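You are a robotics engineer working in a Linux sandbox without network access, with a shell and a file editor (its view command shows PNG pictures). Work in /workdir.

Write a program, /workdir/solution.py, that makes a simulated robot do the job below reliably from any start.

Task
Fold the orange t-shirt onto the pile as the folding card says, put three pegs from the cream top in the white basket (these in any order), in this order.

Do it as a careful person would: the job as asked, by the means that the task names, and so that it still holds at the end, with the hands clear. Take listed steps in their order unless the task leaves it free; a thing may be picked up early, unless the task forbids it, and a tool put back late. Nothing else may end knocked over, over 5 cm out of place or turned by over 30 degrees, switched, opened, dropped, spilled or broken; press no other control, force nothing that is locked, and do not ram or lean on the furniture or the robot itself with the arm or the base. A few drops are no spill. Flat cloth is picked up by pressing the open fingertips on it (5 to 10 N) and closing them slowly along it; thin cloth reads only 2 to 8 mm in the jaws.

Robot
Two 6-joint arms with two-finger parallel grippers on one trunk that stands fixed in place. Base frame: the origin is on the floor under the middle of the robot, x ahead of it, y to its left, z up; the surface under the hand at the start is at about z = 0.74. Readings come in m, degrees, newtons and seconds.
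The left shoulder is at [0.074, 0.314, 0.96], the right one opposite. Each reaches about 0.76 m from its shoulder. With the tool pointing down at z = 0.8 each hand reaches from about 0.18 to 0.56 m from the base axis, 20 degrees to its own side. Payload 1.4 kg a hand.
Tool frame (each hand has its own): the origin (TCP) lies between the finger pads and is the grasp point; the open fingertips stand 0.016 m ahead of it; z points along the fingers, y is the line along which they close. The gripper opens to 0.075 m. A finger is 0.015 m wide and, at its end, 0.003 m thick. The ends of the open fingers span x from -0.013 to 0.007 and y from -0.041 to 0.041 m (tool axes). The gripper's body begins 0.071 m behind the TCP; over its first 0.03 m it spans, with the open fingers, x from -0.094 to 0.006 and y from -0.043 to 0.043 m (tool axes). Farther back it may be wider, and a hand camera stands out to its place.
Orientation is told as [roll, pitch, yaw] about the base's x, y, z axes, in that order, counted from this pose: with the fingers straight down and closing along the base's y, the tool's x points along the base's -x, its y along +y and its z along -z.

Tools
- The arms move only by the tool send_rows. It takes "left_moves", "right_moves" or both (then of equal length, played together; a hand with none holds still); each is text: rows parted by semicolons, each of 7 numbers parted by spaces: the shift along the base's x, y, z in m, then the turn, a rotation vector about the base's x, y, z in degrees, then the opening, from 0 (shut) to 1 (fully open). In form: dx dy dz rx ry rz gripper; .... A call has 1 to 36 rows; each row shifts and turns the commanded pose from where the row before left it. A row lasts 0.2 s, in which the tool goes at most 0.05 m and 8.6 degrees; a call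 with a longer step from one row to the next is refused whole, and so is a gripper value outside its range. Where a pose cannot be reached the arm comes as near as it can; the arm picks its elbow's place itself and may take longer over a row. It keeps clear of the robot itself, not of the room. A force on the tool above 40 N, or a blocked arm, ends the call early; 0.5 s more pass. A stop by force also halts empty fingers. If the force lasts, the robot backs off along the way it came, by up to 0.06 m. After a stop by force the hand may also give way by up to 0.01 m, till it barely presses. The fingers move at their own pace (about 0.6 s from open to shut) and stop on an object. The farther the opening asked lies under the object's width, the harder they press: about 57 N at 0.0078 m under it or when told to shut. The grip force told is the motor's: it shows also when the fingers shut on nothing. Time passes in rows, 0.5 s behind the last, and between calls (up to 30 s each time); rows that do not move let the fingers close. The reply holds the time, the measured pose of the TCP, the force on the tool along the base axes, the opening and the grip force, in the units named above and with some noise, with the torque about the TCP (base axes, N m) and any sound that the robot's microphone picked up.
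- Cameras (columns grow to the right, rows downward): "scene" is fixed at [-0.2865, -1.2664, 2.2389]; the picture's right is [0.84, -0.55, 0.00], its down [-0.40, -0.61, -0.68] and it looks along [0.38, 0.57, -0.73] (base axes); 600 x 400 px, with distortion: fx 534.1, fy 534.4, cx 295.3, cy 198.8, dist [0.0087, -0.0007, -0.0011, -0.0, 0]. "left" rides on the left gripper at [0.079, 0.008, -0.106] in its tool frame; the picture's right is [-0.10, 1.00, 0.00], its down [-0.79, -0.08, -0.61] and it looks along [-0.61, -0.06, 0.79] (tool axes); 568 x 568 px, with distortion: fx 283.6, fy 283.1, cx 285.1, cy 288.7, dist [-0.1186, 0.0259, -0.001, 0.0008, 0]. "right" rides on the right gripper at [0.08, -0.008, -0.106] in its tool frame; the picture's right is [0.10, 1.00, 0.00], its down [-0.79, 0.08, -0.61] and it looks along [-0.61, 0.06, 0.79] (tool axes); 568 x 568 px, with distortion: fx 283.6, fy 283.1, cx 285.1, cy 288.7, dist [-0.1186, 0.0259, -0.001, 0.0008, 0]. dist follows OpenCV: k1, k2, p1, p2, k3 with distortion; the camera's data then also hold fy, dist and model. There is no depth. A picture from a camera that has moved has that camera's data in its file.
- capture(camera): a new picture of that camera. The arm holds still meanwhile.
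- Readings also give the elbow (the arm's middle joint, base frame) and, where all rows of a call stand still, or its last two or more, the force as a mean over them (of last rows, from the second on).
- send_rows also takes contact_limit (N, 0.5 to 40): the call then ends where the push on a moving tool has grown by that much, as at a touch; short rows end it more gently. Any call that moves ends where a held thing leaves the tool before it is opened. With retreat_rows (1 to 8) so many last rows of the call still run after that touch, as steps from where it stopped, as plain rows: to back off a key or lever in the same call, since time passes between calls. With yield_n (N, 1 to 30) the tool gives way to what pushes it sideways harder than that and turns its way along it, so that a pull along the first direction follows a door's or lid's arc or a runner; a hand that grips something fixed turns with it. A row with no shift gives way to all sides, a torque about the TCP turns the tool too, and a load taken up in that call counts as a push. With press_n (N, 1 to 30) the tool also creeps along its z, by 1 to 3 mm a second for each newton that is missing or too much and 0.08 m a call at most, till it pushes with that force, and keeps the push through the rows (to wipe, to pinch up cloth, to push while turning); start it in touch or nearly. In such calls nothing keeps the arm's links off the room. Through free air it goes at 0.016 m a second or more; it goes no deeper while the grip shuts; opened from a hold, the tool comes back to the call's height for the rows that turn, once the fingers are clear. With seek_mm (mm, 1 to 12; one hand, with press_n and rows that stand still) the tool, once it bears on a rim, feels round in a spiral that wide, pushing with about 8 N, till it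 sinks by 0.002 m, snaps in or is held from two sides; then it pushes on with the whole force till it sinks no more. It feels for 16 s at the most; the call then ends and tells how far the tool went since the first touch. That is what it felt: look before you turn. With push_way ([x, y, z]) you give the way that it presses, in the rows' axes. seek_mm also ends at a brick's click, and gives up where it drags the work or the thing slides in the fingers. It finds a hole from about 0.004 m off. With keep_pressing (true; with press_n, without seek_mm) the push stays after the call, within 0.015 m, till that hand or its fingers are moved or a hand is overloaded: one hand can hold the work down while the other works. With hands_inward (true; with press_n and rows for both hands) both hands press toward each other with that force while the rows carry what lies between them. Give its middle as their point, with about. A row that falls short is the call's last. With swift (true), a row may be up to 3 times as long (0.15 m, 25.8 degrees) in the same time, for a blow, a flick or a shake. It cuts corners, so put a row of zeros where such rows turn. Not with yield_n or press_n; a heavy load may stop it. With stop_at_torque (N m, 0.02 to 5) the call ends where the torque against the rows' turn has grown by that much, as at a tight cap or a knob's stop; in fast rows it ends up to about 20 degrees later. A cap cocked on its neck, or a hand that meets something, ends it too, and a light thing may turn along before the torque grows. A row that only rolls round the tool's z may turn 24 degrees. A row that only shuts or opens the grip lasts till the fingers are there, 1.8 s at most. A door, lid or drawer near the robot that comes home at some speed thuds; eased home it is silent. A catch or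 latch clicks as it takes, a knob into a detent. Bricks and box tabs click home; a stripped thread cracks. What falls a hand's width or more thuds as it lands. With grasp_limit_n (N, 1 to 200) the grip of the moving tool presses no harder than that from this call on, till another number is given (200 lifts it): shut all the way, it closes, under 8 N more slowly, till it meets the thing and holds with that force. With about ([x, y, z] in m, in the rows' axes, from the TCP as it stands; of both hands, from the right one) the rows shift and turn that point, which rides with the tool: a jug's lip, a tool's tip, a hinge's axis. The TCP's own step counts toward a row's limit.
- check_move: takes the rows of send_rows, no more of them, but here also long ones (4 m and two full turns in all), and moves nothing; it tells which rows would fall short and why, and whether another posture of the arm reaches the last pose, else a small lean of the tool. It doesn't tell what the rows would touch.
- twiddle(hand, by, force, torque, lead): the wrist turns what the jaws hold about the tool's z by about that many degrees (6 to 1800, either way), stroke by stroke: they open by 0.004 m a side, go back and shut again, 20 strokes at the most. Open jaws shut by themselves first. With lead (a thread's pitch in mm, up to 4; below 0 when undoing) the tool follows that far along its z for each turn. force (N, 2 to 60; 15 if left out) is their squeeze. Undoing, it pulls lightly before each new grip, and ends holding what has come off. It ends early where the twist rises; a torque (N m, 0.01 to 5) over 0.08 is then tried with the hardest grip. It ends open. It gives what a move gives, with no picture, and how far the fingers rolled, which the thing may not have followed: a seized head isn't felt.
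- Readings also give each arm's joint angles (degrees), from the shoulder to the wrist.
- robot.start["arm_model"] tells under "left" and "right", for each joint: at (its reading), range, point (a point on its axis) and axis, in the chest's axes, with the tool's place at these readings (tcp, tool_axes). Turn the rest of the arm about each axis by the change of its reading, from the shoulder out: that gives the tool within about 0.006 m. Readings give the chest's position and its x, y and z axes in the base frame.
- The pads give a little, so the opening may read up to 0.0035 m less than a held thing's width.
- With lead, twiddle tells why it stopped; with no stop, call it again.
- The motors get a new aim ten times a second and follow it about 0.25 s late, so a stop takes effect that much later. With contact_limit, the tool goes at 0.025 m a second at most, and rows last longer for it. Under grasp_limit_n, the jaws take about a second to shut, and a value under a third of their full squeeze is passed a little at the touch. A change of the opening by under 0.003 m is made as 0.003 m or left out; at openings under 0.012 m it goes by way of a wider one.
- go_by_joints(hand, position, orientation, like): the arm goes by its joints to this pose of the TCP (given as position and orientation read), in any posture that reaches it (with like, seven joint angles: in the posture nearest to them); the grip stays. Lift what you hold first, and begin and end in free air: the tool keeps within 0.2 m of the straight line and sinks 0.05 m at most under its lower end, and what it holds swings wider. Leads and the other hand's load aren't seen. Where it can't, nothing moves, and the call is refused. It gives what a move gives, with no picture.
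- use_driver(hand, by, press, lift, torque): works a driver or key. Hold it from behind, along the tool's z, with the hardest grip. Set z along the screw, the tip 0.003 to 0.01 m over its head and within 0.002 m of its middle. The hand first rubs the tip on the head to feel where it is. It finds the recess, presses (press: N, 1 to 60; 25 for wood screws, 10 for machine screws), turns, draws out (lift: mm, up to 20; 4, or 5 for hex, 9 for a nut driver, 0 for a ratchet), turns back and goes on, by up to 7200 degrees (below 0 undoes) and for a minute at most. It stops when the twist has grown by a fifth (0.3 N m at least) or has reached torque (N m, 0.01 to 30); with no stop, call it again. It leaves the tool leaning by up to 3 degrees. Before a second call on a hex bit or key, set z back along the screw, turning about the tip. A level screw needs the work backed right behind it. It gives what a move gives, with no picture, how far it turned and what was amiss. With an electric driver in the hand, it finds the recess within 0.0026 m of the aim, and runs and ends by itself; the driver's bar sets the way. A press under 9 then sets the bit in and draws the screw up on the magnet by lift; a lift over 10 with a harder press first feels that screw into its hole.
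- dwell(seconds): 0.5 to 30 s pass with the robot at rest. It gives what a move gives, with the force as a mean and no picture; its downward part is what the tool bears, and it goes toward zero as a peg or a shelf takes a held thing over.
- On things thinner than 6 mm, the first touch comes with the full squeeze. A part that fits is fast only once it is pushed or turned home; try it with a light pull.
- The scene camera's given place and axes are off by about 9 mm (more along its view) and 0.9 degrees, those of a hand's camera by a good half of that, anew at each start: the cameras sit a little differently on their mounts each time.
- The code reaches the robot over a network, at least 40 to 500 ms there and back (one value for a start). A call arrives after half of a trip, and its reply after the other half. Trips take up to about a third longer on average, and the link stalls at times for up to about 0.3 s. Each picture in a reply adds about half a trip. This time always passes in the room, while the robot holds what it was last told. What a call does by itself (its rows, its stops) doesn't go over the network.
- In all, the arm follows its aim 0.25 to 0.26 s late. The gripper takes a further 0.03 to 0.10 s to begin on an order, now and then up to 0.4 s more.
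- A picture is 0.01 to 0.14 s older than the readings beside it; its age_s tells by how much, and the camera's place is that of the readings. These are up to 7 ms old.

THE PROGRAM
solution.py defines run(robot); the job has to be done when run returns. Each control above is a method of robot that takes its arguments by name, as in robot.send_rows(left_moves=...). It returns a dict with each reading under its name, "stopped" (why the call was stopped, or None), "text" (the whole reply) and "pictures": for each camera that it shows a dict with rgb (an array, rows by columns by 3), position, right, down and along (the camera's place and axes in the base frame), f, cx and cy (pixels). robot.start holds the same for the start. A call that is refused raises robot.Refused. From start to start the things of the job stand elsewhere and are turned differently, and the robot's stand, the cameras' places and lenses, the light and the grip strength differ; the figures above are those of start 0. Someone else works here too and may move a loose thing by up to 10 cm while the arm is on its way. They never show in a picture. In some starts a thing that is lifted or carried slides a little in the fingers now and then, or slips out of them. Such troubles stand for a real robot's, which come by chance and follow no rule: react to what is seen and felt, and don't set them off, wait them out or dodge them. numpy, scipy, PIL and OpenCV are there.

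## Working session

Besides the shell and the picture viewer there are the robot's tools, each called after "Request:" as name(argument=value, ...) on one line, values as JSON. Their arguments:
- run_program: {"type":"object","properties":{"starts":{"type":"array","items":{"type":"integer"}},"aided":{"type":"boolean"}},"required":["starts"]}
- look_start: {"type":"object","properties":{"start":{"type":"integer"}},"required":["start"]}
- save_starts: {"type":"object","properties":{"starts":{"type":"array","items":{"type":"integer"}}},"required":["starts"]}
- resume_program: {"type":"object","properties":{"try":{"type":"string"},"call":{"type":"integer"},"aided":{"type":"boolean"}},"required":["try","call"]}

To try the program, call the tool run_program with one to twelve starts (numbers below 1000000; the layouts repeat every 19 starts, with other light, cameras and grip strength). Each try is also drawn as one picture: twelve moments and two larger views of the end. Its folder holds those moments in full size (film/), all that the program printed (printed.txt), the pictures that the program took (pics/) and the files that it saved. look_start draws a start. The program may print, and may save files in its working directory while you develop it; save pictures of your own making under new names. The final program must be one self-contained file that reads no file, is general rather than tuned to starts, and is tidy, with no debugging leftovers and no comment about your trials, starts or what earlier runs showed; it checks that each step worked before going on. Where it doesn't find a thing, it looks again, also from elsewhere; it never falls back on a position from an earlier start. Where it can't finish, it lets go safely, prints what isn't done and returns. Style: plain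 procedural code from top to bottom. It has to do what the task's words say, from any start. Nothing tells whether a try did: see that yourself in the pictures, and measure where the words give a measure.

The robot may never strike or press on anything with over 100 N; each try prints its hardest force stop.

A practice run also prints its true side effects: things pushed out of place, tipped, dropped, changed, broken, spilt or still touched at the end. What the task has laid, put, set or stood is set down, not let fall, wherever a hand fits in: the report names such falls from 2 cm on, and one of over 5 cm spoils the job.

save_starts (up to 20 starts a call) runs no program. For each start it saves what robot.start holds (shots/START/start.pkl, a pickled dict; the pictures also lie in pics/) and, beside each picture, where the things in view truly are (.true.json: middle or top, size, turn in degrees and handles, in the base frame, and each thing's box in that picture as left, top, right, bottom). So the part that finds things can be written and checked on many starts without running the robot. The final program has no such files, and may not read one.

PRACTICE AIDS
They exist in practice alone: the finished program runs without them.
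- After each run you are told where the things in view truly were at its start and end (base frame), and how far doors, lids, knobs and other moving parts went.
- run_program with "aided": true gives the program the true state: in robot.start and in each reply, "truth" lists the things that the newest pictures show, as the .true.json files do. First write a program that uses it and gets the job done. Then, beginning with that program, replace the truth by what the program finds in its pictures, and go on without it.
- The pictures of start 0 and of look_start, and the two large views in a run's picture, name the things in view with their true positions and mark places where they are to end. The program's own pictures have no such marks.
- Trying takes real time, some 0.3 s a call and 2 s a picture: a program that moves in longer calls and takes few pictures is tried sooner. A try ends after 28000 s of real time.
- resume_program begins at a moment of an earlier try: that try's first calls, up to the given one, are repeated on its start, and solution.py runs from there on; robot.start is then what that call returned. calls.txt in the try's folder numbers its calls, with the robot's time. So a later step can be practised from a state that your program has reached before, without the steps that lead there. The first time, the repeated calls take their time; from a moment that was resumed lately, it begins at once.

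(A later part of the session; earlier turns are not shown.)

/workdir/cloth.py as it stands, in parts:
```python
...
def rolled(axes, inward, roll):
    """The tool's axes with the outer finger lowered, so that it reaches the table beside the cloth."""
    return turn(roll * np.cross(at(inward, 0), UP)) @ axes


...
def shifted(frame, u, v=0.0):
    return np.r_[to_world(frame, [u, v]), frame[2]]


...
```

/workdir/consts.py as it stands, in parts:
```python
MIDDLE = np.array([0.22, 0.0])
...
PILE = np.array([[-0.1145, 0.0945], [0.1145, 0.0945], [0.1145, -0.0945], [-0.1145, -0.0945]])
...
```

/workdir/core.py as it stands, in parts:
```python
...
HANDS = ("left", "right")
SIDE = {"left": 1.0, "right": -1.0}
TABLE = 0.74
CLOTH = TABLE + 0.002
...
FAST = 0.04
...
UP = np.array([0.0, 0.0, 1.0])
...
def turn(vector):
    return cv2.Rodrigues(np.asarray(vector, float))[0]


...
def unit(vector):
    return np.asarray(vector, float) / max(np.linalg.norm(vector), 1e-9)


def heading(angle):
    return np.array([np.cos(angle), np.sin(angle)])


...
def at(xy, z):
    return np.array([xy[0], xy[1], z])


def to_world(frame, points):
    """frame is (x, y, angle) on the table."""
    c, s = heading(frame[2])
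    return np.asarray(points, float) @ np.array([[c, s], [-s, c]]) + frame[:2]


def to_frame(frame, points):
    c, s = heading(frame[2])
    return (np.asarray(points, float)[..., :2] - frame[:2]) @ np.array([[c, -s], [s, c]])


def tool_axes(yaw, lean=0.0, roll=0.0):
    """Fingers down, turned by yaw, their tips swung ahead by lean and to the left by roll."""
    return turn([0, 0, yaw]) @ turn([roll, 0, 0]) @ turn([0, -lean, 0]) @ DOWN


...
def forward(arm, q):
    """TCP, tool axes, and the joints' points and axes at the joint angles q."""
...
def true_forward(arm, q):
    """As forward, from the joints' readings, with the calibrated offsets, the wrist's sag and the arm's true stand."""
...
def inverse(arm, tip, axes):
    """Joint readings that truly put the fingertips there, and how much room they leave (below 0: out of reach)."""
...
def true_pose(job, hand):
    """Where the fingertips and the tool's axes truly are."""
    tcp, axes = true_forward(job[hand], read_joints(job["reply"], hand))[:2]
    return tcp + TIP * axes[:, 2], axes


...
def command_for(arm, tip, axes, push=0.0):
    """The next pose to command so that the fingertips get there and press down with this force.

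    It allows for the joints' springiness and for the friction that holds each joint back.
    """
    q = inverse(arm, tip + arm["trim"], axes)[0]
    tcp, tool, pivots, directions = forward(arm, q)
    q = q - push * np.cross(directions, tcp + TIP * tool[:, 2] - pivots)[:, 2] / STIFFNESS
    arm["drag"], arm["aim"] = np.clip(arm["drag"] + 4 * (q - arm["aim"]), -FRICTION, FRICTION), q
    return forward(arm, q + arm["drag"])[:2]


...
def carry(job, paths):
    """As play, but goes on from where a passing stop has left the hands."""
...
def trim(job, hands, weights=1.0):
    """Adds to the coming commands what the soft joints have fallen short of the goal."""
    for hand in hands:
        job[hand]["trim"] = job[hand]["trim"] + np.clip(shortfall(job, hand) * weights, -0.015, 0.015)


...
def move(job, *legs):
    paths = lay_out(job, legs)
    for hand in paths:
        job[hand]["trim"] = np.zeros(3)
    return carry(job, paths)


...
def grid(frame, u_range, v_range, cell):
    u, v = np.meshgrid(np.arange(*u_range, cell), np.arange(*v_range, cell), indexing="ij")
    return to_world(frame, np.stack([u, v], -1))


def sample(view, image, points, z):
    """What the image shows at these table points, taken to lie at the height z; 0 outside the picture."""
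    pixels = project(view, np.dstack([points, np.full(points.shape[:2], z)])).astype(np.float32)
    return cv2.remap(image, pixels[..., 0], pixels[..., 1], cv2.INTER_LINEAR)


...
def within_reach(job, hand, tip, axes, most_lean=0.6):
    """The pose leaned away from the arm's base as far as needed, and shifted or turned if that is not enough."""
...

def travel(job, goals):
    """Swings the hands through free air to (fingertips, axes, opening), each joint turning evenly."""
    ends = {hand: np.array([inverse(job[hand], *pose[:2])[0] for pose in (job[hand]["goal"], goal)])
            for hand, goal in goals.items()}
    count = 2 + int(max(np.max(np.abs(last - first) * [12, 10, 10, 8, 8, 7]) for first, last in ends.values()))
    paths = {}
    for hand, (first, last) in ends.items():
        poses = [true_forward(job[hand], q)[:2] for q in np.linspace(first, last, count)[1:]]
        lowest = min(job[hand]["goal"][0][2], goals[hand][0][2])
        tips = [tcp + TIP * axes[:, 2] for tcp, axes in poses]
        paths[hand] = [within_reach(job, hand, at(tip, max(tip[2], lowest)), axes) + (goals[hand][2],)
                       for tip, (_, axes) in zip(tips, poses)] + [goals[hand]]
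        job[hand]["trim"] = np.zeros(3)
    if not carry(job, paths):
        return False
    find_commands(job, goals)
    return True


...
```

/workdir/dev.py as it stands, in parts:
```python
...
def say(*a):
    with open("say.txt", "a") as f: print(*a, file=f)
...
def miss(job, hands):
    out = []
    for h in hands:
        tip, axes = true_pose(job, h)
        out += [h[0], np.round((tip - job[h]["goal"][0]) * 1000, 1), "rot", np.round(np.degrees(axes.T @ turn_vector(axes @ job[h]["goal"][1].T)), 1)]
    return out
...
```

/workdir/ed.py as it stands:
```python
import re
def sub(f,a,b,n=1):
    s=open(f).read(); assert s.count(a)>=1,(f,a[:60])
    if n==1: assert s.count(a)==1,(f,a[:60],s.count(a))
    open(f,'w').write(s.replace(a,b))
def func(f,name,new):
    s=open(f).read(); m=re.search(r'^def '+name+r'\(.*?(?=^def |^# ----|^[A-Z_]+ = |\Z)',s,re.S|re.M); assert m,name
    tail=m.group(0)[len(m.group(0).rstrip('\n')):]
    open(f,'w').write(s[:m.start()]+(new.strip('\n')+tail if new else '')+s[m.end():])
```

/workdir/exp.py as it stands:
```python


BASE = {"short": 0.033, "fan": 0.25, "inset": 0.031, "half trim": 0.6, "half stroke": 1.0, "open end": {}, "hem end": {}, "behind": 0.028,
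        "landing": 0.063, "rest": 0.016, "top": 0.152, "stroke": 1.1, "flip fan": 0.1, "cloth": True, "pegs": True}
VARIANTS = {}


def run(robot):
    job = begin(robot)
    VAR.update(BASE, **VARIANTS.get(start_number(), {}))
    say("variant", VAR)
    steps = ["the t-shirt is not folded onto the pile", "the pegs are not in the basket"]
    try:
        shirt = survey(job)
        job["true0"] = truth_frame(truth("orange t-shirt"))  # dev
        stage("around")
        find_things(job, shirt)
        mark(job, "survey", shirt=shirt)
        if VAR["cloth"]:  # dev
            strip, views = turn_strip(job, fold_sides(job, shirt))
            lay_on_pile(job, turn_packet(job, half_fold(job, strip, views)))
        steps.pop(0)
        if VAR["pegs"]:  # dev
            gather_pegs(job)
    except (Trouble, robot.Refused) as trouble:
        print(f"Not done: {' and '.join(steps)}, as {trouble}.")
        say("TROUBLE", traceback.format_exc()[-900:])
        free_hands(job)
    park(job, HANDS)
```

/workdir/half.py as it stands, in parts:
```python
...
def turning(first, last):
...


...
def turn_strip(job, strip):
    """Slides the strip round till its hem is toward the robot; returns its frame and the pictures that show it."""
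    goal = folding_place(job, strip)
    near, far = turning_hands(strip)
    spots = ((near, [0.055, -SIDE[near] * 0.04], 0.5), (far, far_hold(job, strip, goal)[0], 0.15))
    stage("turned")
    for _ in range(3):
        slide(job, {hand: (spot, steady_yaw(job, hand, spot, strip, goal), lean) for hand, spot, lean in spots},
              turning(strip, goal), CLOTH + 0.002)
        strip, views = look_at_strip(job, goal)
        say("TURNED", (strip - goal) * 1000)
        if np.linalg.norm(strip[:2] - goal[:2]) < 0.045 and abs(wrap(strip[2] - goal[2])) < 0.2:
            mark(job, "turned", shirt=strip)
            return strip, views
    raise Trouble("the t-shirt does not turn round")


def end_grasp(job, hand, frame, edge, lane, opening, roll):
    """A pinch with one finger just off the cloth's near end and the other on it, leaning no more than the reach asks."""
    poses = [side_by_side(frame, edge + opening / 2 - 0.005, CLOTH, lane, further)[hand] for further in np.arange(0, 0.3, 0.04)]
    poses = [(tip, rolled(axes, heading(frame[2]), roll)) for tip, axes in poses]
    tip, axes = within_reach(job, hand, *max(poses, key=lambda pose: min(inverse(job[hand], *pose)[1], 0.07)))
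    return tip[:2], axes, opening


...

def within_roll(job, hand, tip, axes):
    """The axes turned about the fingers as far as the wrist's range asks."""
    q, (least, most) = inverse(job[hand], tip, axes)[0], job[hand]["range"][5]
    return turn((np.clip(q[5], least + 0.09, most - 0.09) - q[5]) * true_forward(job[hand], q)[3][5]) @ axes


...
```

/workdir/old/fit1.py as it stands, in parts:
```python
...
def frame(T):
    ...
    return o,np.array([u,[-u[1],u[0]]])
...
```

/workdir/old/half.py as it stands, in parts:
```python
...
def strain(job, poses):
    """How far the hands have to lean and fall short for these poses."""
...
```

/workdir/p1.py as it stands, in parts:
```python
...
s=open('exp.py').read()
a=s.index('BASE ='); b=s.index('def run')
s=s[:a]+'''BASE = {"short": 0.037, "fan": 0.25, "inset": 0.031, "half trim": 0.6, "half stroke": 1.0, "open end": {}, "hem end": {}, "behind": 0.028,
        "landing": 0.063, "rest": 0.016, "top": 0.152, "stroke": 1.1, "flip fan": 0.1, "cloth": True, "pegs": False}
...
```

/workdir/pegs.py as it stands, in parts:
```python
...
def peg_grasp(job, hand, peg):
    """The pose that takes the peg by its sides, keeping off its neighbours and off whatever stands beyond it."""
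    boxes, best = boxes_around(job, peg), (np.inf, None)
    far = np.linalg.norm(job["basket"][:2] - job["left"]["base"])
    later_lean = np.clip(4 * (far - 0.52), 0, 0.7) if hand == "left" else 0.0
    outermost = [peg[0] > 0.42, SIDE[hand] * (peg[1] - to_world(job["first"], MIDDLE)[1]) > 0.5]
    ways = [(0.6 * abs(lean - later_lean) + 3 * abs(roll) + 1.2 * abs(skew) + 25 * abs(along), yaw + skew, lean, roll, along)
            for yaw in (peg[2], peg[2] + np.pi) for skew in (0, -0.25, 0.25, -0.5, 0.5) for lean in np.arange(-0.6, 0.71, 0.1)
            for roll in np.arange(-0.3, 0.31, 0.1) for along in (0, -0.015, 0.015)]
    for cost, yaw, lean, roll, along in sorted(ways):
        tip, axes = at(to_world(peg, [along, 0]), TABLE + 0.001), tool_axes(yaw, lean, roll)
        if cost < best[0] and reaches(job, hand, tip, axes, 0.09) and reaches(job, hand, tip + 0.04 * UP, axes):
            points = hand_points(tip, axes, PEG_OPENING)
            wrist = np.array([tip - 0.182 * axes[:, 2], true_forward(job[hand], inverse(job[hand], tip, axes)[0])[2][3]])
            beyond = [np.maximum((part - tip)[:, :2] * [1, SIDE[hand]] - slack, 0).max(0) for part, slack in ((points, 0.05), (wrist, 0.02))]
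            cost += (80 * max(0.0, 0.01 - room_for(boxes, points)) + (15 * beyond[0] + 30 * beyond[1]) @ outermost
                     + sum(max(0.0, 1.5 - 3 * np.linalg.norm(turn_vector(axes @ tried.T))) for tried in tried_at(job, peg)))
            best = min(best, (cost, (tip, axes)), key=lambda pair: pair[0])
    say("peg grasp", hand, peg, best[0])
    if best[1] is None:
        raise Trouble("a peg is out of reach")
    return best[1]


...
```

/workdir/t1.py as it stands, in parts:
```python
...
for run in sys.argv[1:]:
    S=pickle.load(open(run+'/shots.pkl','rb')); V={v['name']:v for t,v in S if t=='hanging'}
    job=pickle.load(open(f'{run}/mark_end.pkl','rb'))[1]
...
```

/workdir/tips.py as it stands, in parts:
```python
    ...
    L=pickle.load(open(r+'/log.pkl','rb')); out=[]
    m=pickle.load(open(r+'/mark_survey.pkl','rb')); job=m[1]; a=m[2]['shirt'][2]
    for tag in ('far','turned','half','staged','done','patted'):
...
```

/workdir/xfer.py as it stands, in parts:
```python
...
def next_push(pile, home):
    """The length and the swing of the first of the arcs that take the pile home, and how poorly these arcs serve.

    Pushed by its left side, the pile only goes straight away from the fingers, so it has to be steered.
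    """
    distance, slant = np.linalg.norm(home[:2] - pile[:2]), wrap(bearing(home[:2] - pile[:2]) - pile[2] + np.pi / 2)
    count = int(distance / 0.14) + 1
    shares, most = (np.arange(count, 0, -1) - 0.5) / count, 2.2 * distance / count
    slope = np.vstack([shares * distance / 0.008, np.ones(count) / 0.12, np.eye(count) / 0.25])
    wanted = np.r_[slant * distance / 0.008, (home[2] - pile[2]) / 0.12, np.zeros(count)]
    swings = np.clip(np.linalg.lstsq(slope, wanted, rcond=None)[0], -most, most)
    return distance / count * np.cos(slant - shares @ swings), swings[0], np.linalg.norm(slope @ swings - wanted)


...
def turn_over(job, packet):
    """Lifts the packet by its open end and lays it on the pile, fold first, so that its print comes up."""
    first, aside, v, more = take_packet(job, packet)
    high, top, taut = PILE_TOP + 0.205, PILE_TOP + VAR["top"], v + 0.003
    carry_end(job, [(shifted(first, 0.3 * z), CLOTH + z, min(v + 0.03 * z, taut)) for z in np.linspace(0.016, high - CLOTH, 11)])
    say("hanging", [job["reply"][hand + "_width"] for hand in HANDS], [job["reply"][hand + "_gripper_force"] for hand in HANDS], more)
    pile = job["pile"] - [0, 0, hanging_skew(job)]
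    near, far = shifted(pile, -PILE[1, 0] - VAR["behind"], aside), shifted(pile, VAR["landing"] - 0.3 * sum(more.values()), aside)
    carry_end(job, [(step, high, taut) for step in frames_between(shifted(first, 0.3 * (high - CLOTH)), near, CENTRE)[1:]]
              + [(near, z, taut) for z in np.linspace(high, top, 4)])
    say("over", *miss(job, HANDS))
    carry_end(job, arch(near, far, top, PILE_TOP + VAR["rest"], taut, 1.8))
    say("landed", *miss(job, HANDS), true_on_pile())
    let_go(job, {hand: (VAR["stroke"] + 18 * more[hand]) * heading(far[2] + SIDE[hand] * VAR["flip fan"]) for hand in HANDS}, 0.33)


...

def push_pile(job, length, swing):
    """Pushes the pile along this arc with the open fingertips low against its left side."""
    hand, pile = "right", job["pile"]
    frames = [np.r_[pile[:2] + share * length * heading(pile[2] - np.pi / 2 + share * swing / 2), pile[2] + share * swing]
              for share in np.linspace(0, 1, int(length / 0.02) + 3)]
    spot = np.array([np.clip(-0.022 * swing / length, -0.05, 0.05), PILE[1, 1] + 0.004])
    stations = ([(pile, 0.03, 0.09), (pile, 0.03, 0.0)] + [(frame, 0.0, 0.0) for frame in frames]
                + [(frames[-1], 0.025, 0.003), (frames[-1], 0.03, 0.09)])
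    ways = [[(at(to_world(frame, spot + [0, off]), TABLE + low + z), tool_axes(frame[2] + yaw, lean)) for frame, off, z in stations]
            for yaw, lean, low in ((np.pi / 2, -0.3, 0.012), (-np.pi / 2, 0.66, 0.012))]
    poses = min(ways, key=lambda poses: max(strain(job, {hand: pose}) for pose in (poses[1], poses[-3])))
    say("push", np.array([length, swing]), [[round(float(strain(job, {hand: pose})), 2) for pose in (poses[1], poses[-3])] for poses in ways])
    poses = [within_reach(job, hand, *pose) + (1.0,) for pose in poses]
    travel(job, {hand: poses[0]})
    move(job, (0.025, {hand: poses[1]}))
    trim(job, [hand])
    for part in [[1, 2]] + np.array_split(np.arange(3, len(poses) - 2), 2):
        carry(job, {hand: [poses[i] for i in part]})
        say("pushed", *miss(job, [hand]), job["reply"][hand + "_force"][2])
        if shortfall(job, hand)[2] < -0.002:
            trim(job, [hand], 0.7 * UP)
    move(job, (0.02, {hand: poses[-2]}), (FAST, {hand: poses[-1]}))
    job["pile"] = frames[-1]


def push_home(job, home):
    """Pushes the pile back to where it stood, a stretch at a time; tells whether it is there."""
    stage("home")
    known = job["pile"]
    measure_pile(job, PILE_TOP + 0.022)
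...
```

View /workdir/v/a.png

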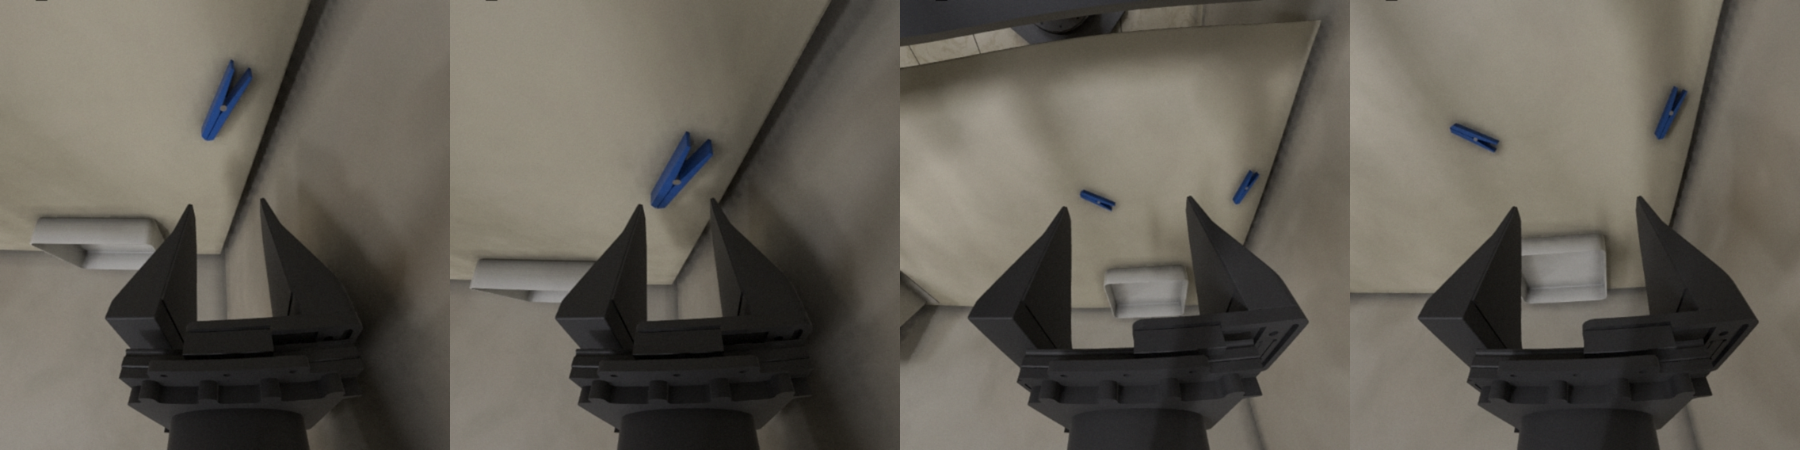

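View /workdir/runs/030_start100/film/09_340s.png

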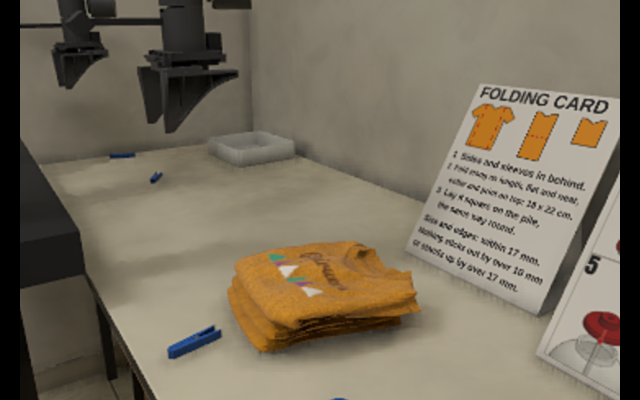

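```bash
cd /workdir; python3 - <<'E'
import json,glob,numpy as np
np.set_printoptions(precision=3,suppress=True,linewidth=200)
for n in range(19):
    T={}
    for f in glob.glob(f'shots/{n}/**/*.true.json',recursive=True):
        d=json.load(open(f)); d=d if isinstance(d,list) else d.get('things',d)
        for t in d:
            c=t.get('centre') or t.get('top') or t.get('middle')
            T[(t['name'],tuple(np.round(c[:2],2)))]=t
    sh=[k[1] for k in T if k[0]=='orange t-shirt']; pe=sorted([(k[1],T[k].get('yaw')) for k in T if k[0]=='peg'],key=lambda p:-p[0][1]); ba=[k[1] for k in T if 'basket' in k[0]]
    print(n,'shirt',np.array(sh),'basket',np.array(ba),'pegs',[(float(p[0]),float(p[1]),y) for p,y in pe])
E
```

```text
0 shirt [[ 0.46 -0.08]] basket [[0.42 0.29]] pegs [(0.34, 0.47, -148.0), (0.44, 0.45, 176.0), (0.22, -0.56, -78.0)]
1 shirt [[ 0.47 -0.18]] basket [[0.68 0.41]] pegs [(0.45, 0.44, 30.0), (0.57, 0.24, 105.0), (0.26, -0.54, -105.0)]
2 shirt [[ 0.46 -0.28]] basket [[0.72 0.04]] pegs [(0.44, 0.28, 43.0), (0.32, 0.1, -136.0), (0.27, -0.64, -20.0)]
3 shirt [[0.46 0.01]] basket [[0.44 0.42]] pegs [(0.41, 0.65, -37.0), (0.26, 0.39, 168.0), (0.54, -0.61, 54.0)]
4 shirt [[0.47 0.02]] basket [[0.66 0.39]] pegs [(0.41, 0.57, -41.0), (0.34, 0.44, 64.0), (0.52, -0.59, 110.0)]
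5 shirt [[ 0.46 -0.24]] basket [[0.76 0.24]] pegs [(0.43, 0.44, 162.0), (0.44, 0.15, 57.0), (0.25, -0.6, 11.0)]
6 shirt [[ 0.52 -0.09]] basket [[0.54 0.33]] pegs [(0.4, 0.5, 17.0), (0.31, 0.38, 22.0), (0.28, -0.51, 80.0)]
7 shirt [[ 0.56 -0.19]] basket [[0.55 0.2 ]] pegs [(0.35, 0.3, -174.0), (0.34, 0.18, 50.0), (0.37, -0.57, 114.0)]
8 shirt [[0.46 0.01]] basket [[0.42 0.4 ]] pegs [(0.42, 0.59, -40.0), (0.25, 0.39, 150.0), (0.45, -0.62, -135.0)]
9 shirt [[ 0.46 -0.29]] basket [[0.71 0.19]] pegs [(0.36, 0.28, -129.0), (0.32, 0.19, 14.0), (0.27, -0.81, -33.0)]
10 shirt [[ 0.52 -0.23]] basket [[0.74 0.26]] pegs [(0.36, 0.39, 28.0), (0.34, 0.17, 116.0), (0.28, -0.69, 87.0)]
11 shirt [[0.52 0.07]] basket [[0.51 0.45]] pegs [(0.45, 0.62, -82.0), (0.28, 0.52, -57.0), (0.53, -0.56, -172.0)]
12 shirt [[ 0.52 -0.13]] basket [[0.77 0.46]] pegs [(0.37, 0.47, 174.0), (0.46, 0.41, -123.0), (0.3, -0.57, 100.0)]
13 shirt [[ 0.46 -0.13]] basket [[0.48 0.28]] pegs [(0.58, 0.48, -53.0), (0.24, 0.35, 96.0), (0.29, -0.52, -60.0)]
14 shirt [[ 0.56 -0.18]] basket [[0.57 0.26]] pegs [(0.38, 0.28, -159.0), (0.36, 0.16, -86.0), (0.35, -0.55, 69.0)]
15 shirt [[ 0.46 -0.24]] basket [[0.45 0.22]] pegs [(0.35, 0.39, 134.0), (0.27, 0.11, -37.0), (0.24, -0.62, 123.0)]
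16 shirt [[ 0.52 -0.14]] basket [[0.48 0.34]] pegs [(0.42, 0.52, -2.0), (0.65, 0.32, -105.0), (0.28, -0.62, 6.0)]
17 shirt [[ 0.51 -0.13]] basket [[0.5  0.26]] pegs [(0.47, 0.47, 2.0), (0.32, 0.26, -73.0), (0.29, -0.52, 142.0)]
18 shirt [[ 0.46 -0.14]] basket [[0.46 0.34]] pegs [(0.42, 0.54, 53.0), (0.24, 0.43, 135.0), (0.24, -0.57, 168.0)]
```

```bash
cd /workdir && cat > wl.py <<'E'
import glob,pickle,os
from core import *
done={}
for run in sorted(glob.glob('runs/0[12]*_start*')+glob.glob('runs/03*_start*'),reverse=True):
    n=int(run.split('start')[1].split('_')[0])%19
    if n in done or not os.path.exists(run+'/mark_survey.pkl') or not os.path.exists(run+'/shots.pkl'): continue
    st=pickle.load(open(run+'/mark_survey.pkl','rb'))[1]
    if not st.get('pegs'): continue
    V=[v for t,v in pickle.load(open(run+'/shots.pkl','rb')) if t=='around' and v['name']=='left']
    if not V: continue
    peg=max(st['pegs'],key=lambda p:p[1]); v=V[0]
    G=grid(np.array([peg[0],peg[1],0]),(-.15,.15),(-.1,.2),0.001); im=np.ascontiguousarray(sample(v,v['rgb'],G,TABLE)[::-1,::-1])
    for d in (50,100,150): cv2.line(im,(200-d,0),(200-d,12),(255,0,0),1)
    cv2.putText(im,f"{n}: y{peg[1]:.2f} rel{peg[1]-to_world(st['first'],[.22,0])[1]:.2f}",(3,28),0,0.5,(0,255,255),1); done[n]=im
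T=[done[k] for k in sorted(done)]
while len(T)%7: T.append(T[0]*0)
cv2.imwrite('v/a.png',cv2.resize(np.vstack([np.hstack(T[i:i+7]) for i in range(0,len(T),7)]),None,fx=.85,fy=.85)[:,:,::-1])
E
python3 wl.py
```

```text
(no output)
```

View /workdir/v/a.png

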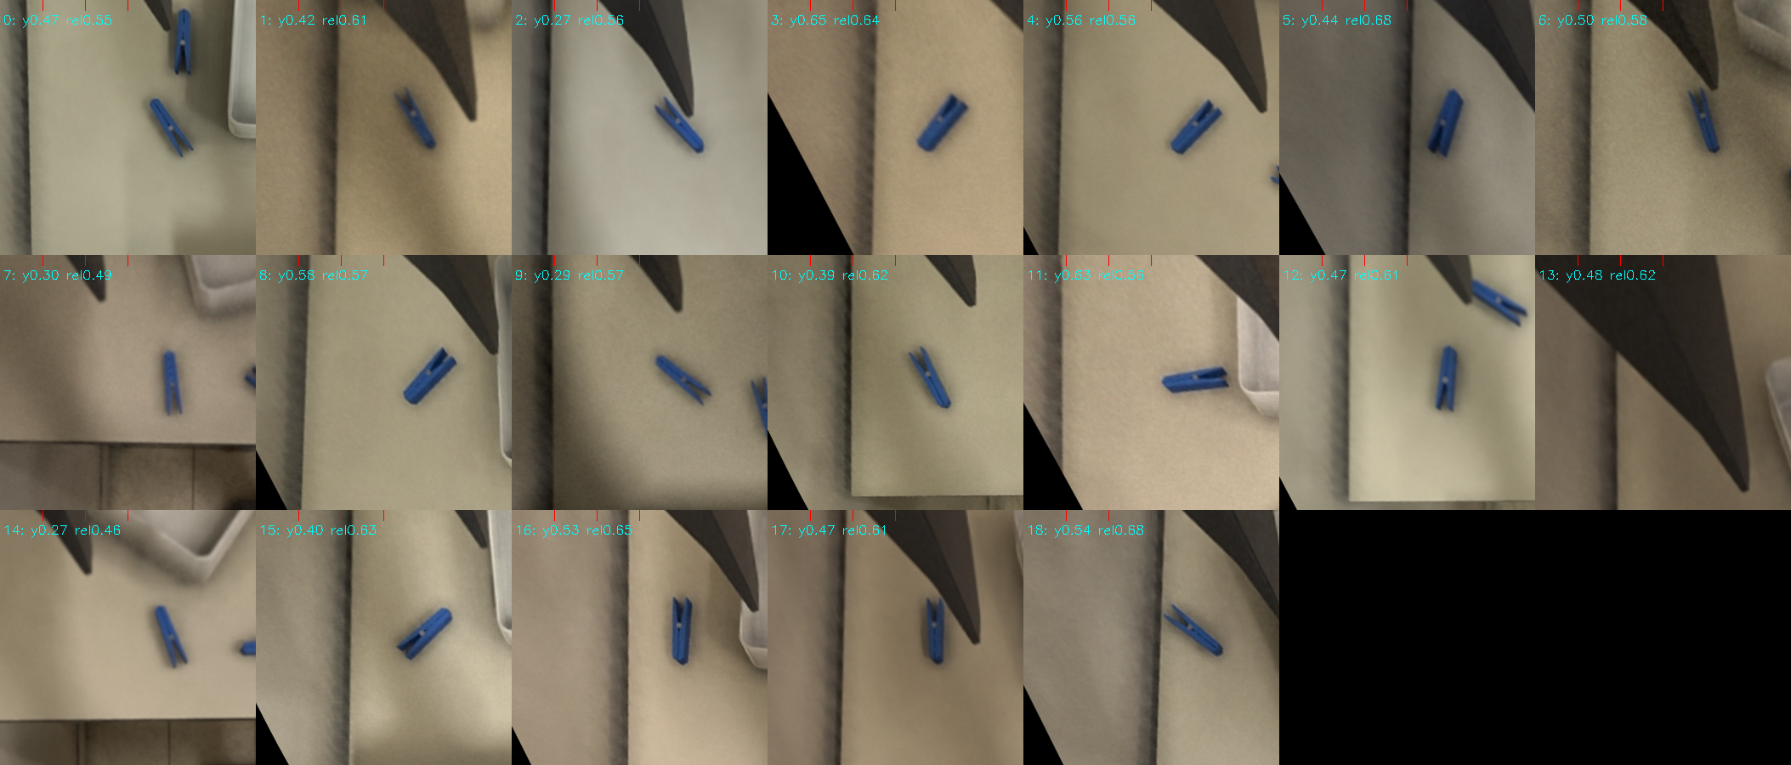

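```bash
cd /workdir && cat > pb.py <<'E'
import pickle,sys,re,numpy as np
from core import *
np.set_printoptions(precision=0,suppress=True,linewidth=220)
def arr(s): return np.array([float(x) for x in s.split()])
for run in sys.argv[1:]:
    txt=open(run+'/say.txt').read()
    if 'ROUND' not in txt: continue
    L=pickle.load(open(run+'/log.pkl','rb')); st=pickle.load(open(run+'/mark_survey.pkl','rb'))[1]
    A=[t for _,_,r in L for t in r.get('truth',[])]
    B=[t for t in A if 'basket' in t['name']][-1]; c=np.array((B.get('centre') or B['top'])[:2])
    mine=to_world(st['first'],to_frame(st['true0'],c))
    E=[(k[0],1000*(arr(b)[:2]-mine),round(float(s),2)) for k,b,s in re.findall(r'^(ROUND \d|basket seen) \[(.*?)\] (\S+)',txt,re.M)]
    P=[[t for t in r.get('truth',[]) if t['name']=='peg'] for _,_,r in L]; P=[p for p in P if len(p)>=3][-1:] or [[]]
    f=np.r_[c,np.radians(B['yaw'])]
    print(run[5:],int(run.split('start')[1])%19,c*1000,B['yaw'],' '.join(f"{k}{e}{s}" for k,e,s in E))
    print('      pegs',[(np.r_[1000*(np.array((t.get('centre') or t['top'])[:2])-c),1000*((t.get('centre') or t['top'])[2]-TABLE)]) for t in P[0]],re.findall(r'felt (\w+) \[.*? (\S+)\s*\]',txt)[1::2] and [round(float(z)) for _,z in re.findall(r'set down \[(.*?) +(\S+)\s*\]',txt)])
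E
python3 pb.py runs/02[3-9]_* runs/030_* 2>&1 | sed 's/array//g' | cut -c1-230
```

```text
026_start25 6 [538. 332.] -117.0 R[-3.  3.]0.84 b[-3.  3.]0.49 b[ 5. -5.]0.5 b[-3.  3.]0.52 R[-3.  3.]0.81
      pegs [([-15.,  11.,  10.]), ([ -3., -37.,  10.]), ([-29.,  58.,  10.])] [3, 2, -1, 4]
026_start30 11 [515. 452.] -89.0 R[ 3. -3.]0.73 b[  3. -11.]0.53 b[ 3. -3.]0.54 b[  3. -11.]0.49 R[ 3. -3.]0.73
      pegs [([ 2.,  4., 10.]), ([-41.,  44.,  10.]), ([ 34., -38.,  10.])] [-1, 2, 1, 10]
026_start46 8 [421. 404.] -86.0 R[-5. -5.]0.77 b[-5. -5.]0.51 b[-5. -5.]0.56 b[ 3. -5.]0.53 R[-5. -5.]0.78
      pegs [([-1.,  3., 10.]), ([  5., -47.,  10.]), ([-54.,  32.,  10.])] [0, 9, 0, 3]
026_start70 13 [479. 279.] -71.0 R[ 5. -1.]0.77 b[ 5. -1.]0.5 b[ 5. -9.]0.53 b[ 5. -1.]0.51 R[ 5. -1.]0.79
      pegs [([-5.,  7., 10.]), ([-18., -43.,  10.]), ([ 5., 48., 10.])] [5, 2, 0, 0]
026_start71 14 [565. 264.] -128.0 R[-2. -4.]0.82 b[  6. -12.]0.55 b[  6. -12.]0.56 b[-2. -4.]0.48 R[-2. -4.]0.82
      pegs [([-8.,  9., 10.]), ([-34.,  56.,  10.]), ([ -8., -39.,  10.])] [1, 2, 3, 6]
030_start100 5 [760. 241.] 0.0 R[-25.  17.]0.68 b[ 7. 17.]0.33 b[15. 25.]0.44 b[15. 17.]0.43 b[ 7. 17.]0.41 R[-33.   9.]0.64
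      pegs [([-53.,  53.,  11.]), ([-38.,  24.,  10.]), ([-49.,  24.,  22.])] [4, -4, 8, 3]
030_start77 1 [682. 413.] 76.0 R[4. 1.]0.61 b[12.  1.]0.4 b[12.  9.]0.38 b[12.  1.]0.45 R[-4.  1.]0.57
      pegs [([-21.,  11.,  10.]), ([ 51., -46.,  10.]), ([-4., 56., 10.])] [3, 7, 3, 12]
030_start83 7 [546. 200.] -75.0 R[4. 3.]0.83 b[4. 3.]0.55 b[4. 3.]0.44 b[4. 3.]0.55 R[-4.  3.]0.82
      pegs [([-42.,  15.,  10.]), ([-35., -39.,  10.]), ([ 43., -22.,  10.])] [0, 0, 4, 4]
030_start85 9 [708. 194.] -162.0 R[-4. -3.]0.79 b[ 4. -3.]0.28 b[ 4. -3.]0.26 b[-4.  5.]0.39 R[-12.  -3.]0.71
      pegs [([-46., -12.,  10.]), ([-23., -63.,  10.]), ([-17.,  22.,  10.])] [2, 1, 2, 6]
030_start88 12 [772. 462.] 83.0 R[ 5. -1.]0.68 b[-3. 15.]0.2 b[-3. 15.]0.19 b[-3. 15.]0.21 R[ 5. -9.]0.68
      pegs [([-52., -16.,  10.]), ([-37.,  -1.,  11.]), ([-38., -15.,  23.])] [6, 3, 1, 2]
```

```bash
cd /workdir && cat > e31.py <<'E'
from ed import *
sub('core.py','    return forward(arm, q + arm["drag"])[:2]\n','    return forward(arm, np.clip(q + arm["drag"], *(arm["range"] + [0.02, -0.02]).T))[:2]\n')
sub('half.py','''    poses = [(tip, rolled(axes, heading(frame[2]), roll)) for tip, axes in poses]
''','''    poses = [(tip, rolled(within_roll(job, hand, tip, axes, 0.12), heading(frame[2]), roll)) for tip, axes in poses]
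''')
func('half.py','within_roll','')
sub('core.py','def travel(job, goals):','''def within_roll(job, hand, tip, axes, margin=0.09):
    """The axes turned about the fingers as far as the wrist's range asks."""
    q, (least, most) = inverse(job[hand], tip, axes)[0], job[hand]["range"][5]
    return turn((np.clip(q[5], least + margin, most - margin) - q[5]) * true_forward(job[hand], q)[3][5]) @ axes


def travel(job, goals):''')
sub('half.py','''              turning(strip, goal), CLOTH + 0.002)
''','''              turning(strip, goal), CLOTH + 0.002)
        move(job, (FAST, {hand: within_reach(job, hand, job[hand]["goal"][0] + [0, SIDE[hand] * 0.08, 0.03], job[hand]["goal"][1], 0.8)
                          + (None,) for hand in HANDS}))
''')
sub('xfer.py','''    shares, most = (np.arange(count, 0, -1) - 0.5) / count, 2.2 * distance / count
    slope = np.vstack([shares * distance / 0.008, np.ones(count) / 0.12, np.eye(count) / 0.25])
    wanted = np.r_[slant * distance / 0.008,''','''    shares, most = (np.arange(count, 0, -1) - 0.5) / count, 1.9 * distance / count
    slope = np.vstack([shares * distance / 0.012, np.ones(count) / 0.12, np.eye(count) / 0.25])
    wanted = np.r_[slant * distance / 0.012,''')
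func('xfer.py','push_pile','''
def push_pile(job, length, swing):
    """Pushes the pile along this arc with the open fingertips low against its left side.

    Where the arm stretches out, its joints' friction holds the hand up, so the hand is aimed lower there.
    """
    hand, pile = "right", job["pile"]
    frames = [np.r_[pile[:2] + share * length * heading(pile[2] - np.pi / 2 + share * swing / 2), pile[2] + share * swing]
              for share in np.linspace(0, 1, int(length / 0.02) + 3)]
    spot = np.array([np.clip(-0.022 * swing / length, -0.036, 0.04), PILE[1, 1] + 0.004])
    stretching = [unit(to_world(frame, spot) - job[hand]["base"]) @ heading(frame[2] - np.pi / 2) for frame in frames]
    lows = np.interp(stretching, [0.1, 0.3], [0.012, 0.005])
    stations = ([(pile, 0.03, 0.1)] + [(pile, 0.03 * share, lows[0] + share * (0.014 - lows[0])) for share in (1, 0.67, 0.33)]
                + [(frame, 0.0, low) for frame, low in zip(frames, lows)] + [(frames[-1], 0.025, 0.018), (frames[-1], 0.03, 0.1)])
    ways = [[(at(to_world(frame, spot + [0, off]), TABLE + z), tool_axes(frame[2] + yaw, lean)) for frame, off, z in stations]
            for yaw, lean in ((np.pi / 2, -0.3), (-np.pi / 2, 0.66))]
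    poses = min(ways, key=lambda poses: max(strain(job, {hand: pose}) for pose in (poses[1], poses[-3])))
    say("push", np.array([length, swing]), [[round(float(strain(job, {hand: pose})), 2) for pose in (poses[1], poses[-3])] for poses in ways], np.array(stretching)[[0, -1]])
    poses = [within_reach(job, hand, *pose) + (1.0,) for pose in poses]
    travel(job, {hand: poses[0]})
    move(job, (0.025, {hand: poses[1]}))
    trim(job, [hand], np.array([1, 1, 0.3]))
    for part in [[2, 3, 4]] + np.array_split(np.arange(5, len(poses) - 2), 2):
        carry(job, {hand: [poses[i] for i in part]})
        say("pushed", *miss(job, [hand]), job["reply"][hand + "_force"][2], round(1000 * (true_pose(job, hand)[0][2] - TABLE)))
        job[hand]["trim"] += np.clip(0.6 * (TABLE + 0.009 - true_pose(job, hand)[0][2]), -0.005, 0.003) * UP
    move(job, (0.02, {hand: poses[-2]}), (FAST, {hand: poses[-1]}))
    job["pile"] = frames[-1]
''')
sub('xfer.py','''    near, far = shifted(pile, -PILE[1, 0]''','''    aside += 0.005
    near, far = shifted(pile, -PILE[1, 0]''')
sub('pegs.py','''    outermost = [peg[0] > 0.42, SIDE[hand] * (peg[1] - to_world(job["first"], MIDDLE)[1]) > 0.5]
''','''    sideways = SIDE[hand] * (peg[1] - to_world(job["first"], MIDDLE)[1])
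    outermost, wrist_slack = [peg[0] > 0.42, sideways > 0.5], [0.02, min(0.02, 0.655 - sideways)]
''')
sub('pegs.py','''for part, slack in ((points, 0.05), (wrist, 0.02))]''','''
                      for part, slack in ((points, 0.05), (wrist, wrist_slack))]''')
sub('pegs.py','.max(0) \n','.max(0)\n')
sub('exp.py','"short": 0.033','"short": 0.031')
E
python3 e31.py && sh build.sh && cat mock.py | head -80
```

```text
# kinematic mock: python3 mock.py startnumber...  (runs solution.py in /tmp/mock_startN)
import sys,os,pickle,copy,importlib.util,shutil
import core as C
from core import *
from lay import things,tframe
class Refused(Exception): pass
class Mock:
    Refused=Refused
    def __init__(s,n):
        s.start=pickle.load(open(f'/workdir/shots/{n%19}/start.pkl','rb')); os.chdir('/workdir'); s.things=things(n%19)
        s.arm={h:make_arm(s.start,h) for h in HANDS}; s.pose={h:read_pose(s.start,h) for h in HANDS}; s.grip={h:1. for h in HANDS}; s.t=0
        s.cam={h:(s.pose[h][1].T@(np.array(p['position'])-s.pose[h][0]), s.pose[h][1].T@np.array([p['right'],p['down'],p['along']]).T) for h in HANDS for p in [s.start['pictures'][h]]}
        s.shirt=[tframe(t) for t in s.things if 'own_corners' in t][0]
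        P=[t for t in s.things if 'folded' in t['name'] and t['centre'][2]>.76]
        if not P:
            x,y,a={1:(.443,-.593,-16),2:(.45,-.68,0),5:(.45,-.62,0)}[n%19]; P=[dict(name='folded orange t-shirt',centre=[x,y,.771],size=[.189,.229,.021],yaw=a-90)]; s.things+=P
        s.pile=np.r_[P[0]['centre'][:2],np.radians(P[0]['yaw']+90)]
        if not any(t['name']=='white basket' for t in s.things):
            x,y,a={1:(.684,.414,77),2:(.717,.04,-107),5:(.76,.244,2),9:(.714,.191,-161),10:(.737,.261,-5),12:(.774,.462,83)}[n%19]; s.things+=[dict(name='white basket',centre=[x,y,.765],size=[.195,.215,.05],yaw=a)]
        fr=lambda t:np.r_[t['centre'][:2],np.radians(t['yaw'])]; s.width=.006
        s.basket=[fr(t) for t in s.things if t['name']=='white basket'][0]; s.pegs=[fr(t) for t in s.things if t['name']=='peg']; s.trays=[(fr(t),np.array(t['size'][:2])/2) for t in s.things if 'tray' in t['name']]
        while len(s.pegs)<3: s.pegs.append(np.array([.27,-.64,1.])); print('made up a peg')
        s.q={h:read_joints(s.start,h) for h in HANDS}; s.start['truth']=s.things
    def ik(s,h,pose):
        a=s.arm[h]; q,room=inverse(a,pose[0]+TIP*pose[1][:,2],pose[1]); q[3]-=WRIST_SAG*np.sin(np.sum((q-SQUARE_ARM)[1:4])); return q,room
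    def reply(s,text=''):
        r={'t':round(s.t,1),'stopped':None,'text':text,'pictures':{}}
        for h in HANDS:
            q=np.zeros(7); q[JOINTS]=np.degrees(s.q[h]); p,a=forward(s.arm[h],s.q[h])[:2]
            r.update({h+'_position':list(np.round(p,4)),h+'_orientation':list(Rotation.from_matrix(a@DOWN).as_euler('xyz',degrees=True)),h+'_force':[0,0,max(0,(CLOTH-(p+TIP*a[:,2])[2])/(0.0062*np.linalg.norm(p[:2]-s.arm[h]['base'])))],h+'_width':max(s.width,s.grip[h]*.075),h+'_gripper_force':50,h+'_joint angles':list(q)})
        return r
    def send_rows(s,**kw):
        text=''
        for h in HANDS:
            if h+'_moves' not in kw: continue
            rows=np.array([[float(x) for x in r.split()] for r in kw[h+'_moves'].split(';')]); assert len(rows)<=36
            for i,r in enumerate(rows):
                assert np.linalg.norm(r[:3])<=.05 and np.linalg.norm(r[3:6])<=8.6 and 0<=r[6]<=1,r
                s.pose[h]=(s.pose[h][0]+r[:3],turn(np.radians(r[3:6]))@s.pose[h][1]); s.grip[h]=r[6]
                q,room=s.ik(h,s.pose[h]); s.q[h]=q
                if room<-0.005: text+=f'\n{h} out of reach row {i} room {room:.3f} q {np.degrees(q).round()}'
        s.t+=.2*len(rows)+.5
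        if text: print('  REACH',round(s.t,1),text.split('\n')[1])
        return s.reply(text)
    def capture(s,camera):
        p=dict(s.start['pictures'][camera])
        if camera in HANDS:
            t,a=forward(s.arm[camera],s.q[camera])[:2]; A=a@s.cam[camera][1]; p.update(position=t+a@s.cam[camera][0],right=A[:,0],down=A[:,1],along=A[:,2])
            t,a=true_forward(s.arm[camera],s.q[camera])[:2]; v=dict(p,place=t+a@s.cam[camera][0],axes=a@s.cam[camera][1])
            im=np.full((568,568,3),(170,165,150),np.uint8)
            P=to_world(s.shirt,np.vstack([np.linspace(a,b,20) for a,b in zip(OUTLINE,np.roll(OUTLINE,-1,0))])); px=project(v,np.c_[P,np.full(len(P),CLOTH)])
            if (px[:,0]>-999).sum()>2: cv2.fillPoly(im,[np.round(px[px[:,0]>-999]*8).astype(np.int32)],(200,120,20),shift=3)
            p['rgb']=im
        return {'pictures':{camera:p},'text':'','stopped':None}
for n in map(int,sys.argv[1:]):
    m=Mock(n); d=f'/tmp/mock_start{n}'; shutil.rmtree(d,ignore_errors=True); os.makedirs(d); os.chdir(d)
    spec=importlib.util.spec_from_file_location('sol','/workdir/solution.py'); M=importlib.util.module_from_spec(spec); spec.loader.exec_module(M)
    if hasattr(M,'mock_patch'): M.mock_patch(m)
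    worst={}
    def note(k,v):
        k=(M.STAGE[0],k); worst[k]=min(worst.get(k,9),v)
    def bones(arm,tip,axes):
        tcp,tool,P,D=true_forward(arm,inverse(arm,tip,axes)[0]); chain=[P[2],P[3],tcp-0.166*tool[:,2],tcp-0.08*tool[:,2]]
        return np.vstack([np.linspace(a,b,6) for a,b in zip(chain,chain[1:])]+[tcp+tool@[0.06,0,-0.106],tcp+tool@[-0.06,0,-0.09]])
    BODY=np.vstack([HAND_CORNERS,[[0.1,0,-0.09],[0.079,0.025,-0.09],[0.079,-0.025,-0.09]]])
    def spy(job,paths,_play=M.play,**k):
        for i in range(len(next(iter(paths.values())))):
            P={h:paths[h][i][:2] if h in paths else job[h]['goal'] for h in HANDS}
            a,b=(bones(job[h],*P[h]) for h in HANDS); note('arms',np.linalg.norm(a[:,None]-b,axis=-1).min()-0.135)
            for h in paths:
                pts=P[h][0]+(BODY-[0,0,TIP])@P[h][1].T; note('table',pts[:,2].min()-TABLE-.01); note('room',inverse(job[h],*P[h])[1]-0.02); note('body',body_gap(job,h,*P[h])+.013)
                for t in m.things:
                    if t['name'] in('white basket','folding card','folded orange t-shirt'):
                        g=np.c_[np.abs(to_frame(np.r_[t['centre'][:2],np.radians(t['yaw'])],pts))-np.array(t['size'][:2])/2,pts[:,2]-t['centre'][2]-t['size'][2]/2]
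                        note(t['name'][:8],g.max(1).min())
        return _play(job,paths,**k)
    M.play=spy
    if os.environ.get('PEGS'): M.BASE['cloth']=False
    import time; t0=time.time(); M.run(m); print('start',n,'t',round(m.t,1),'cpu',round(time.time()-t0),{f'{a}.{b}':round(v*1000) for (a,b),v in worst.items() if v<0.004},'SHORT',m.short)
    os.system("grep -hE '^('\"${G:-zzz}\"'|Trouble|TROUBLE|.*Error)' say.txt | cut -c1-170")
```

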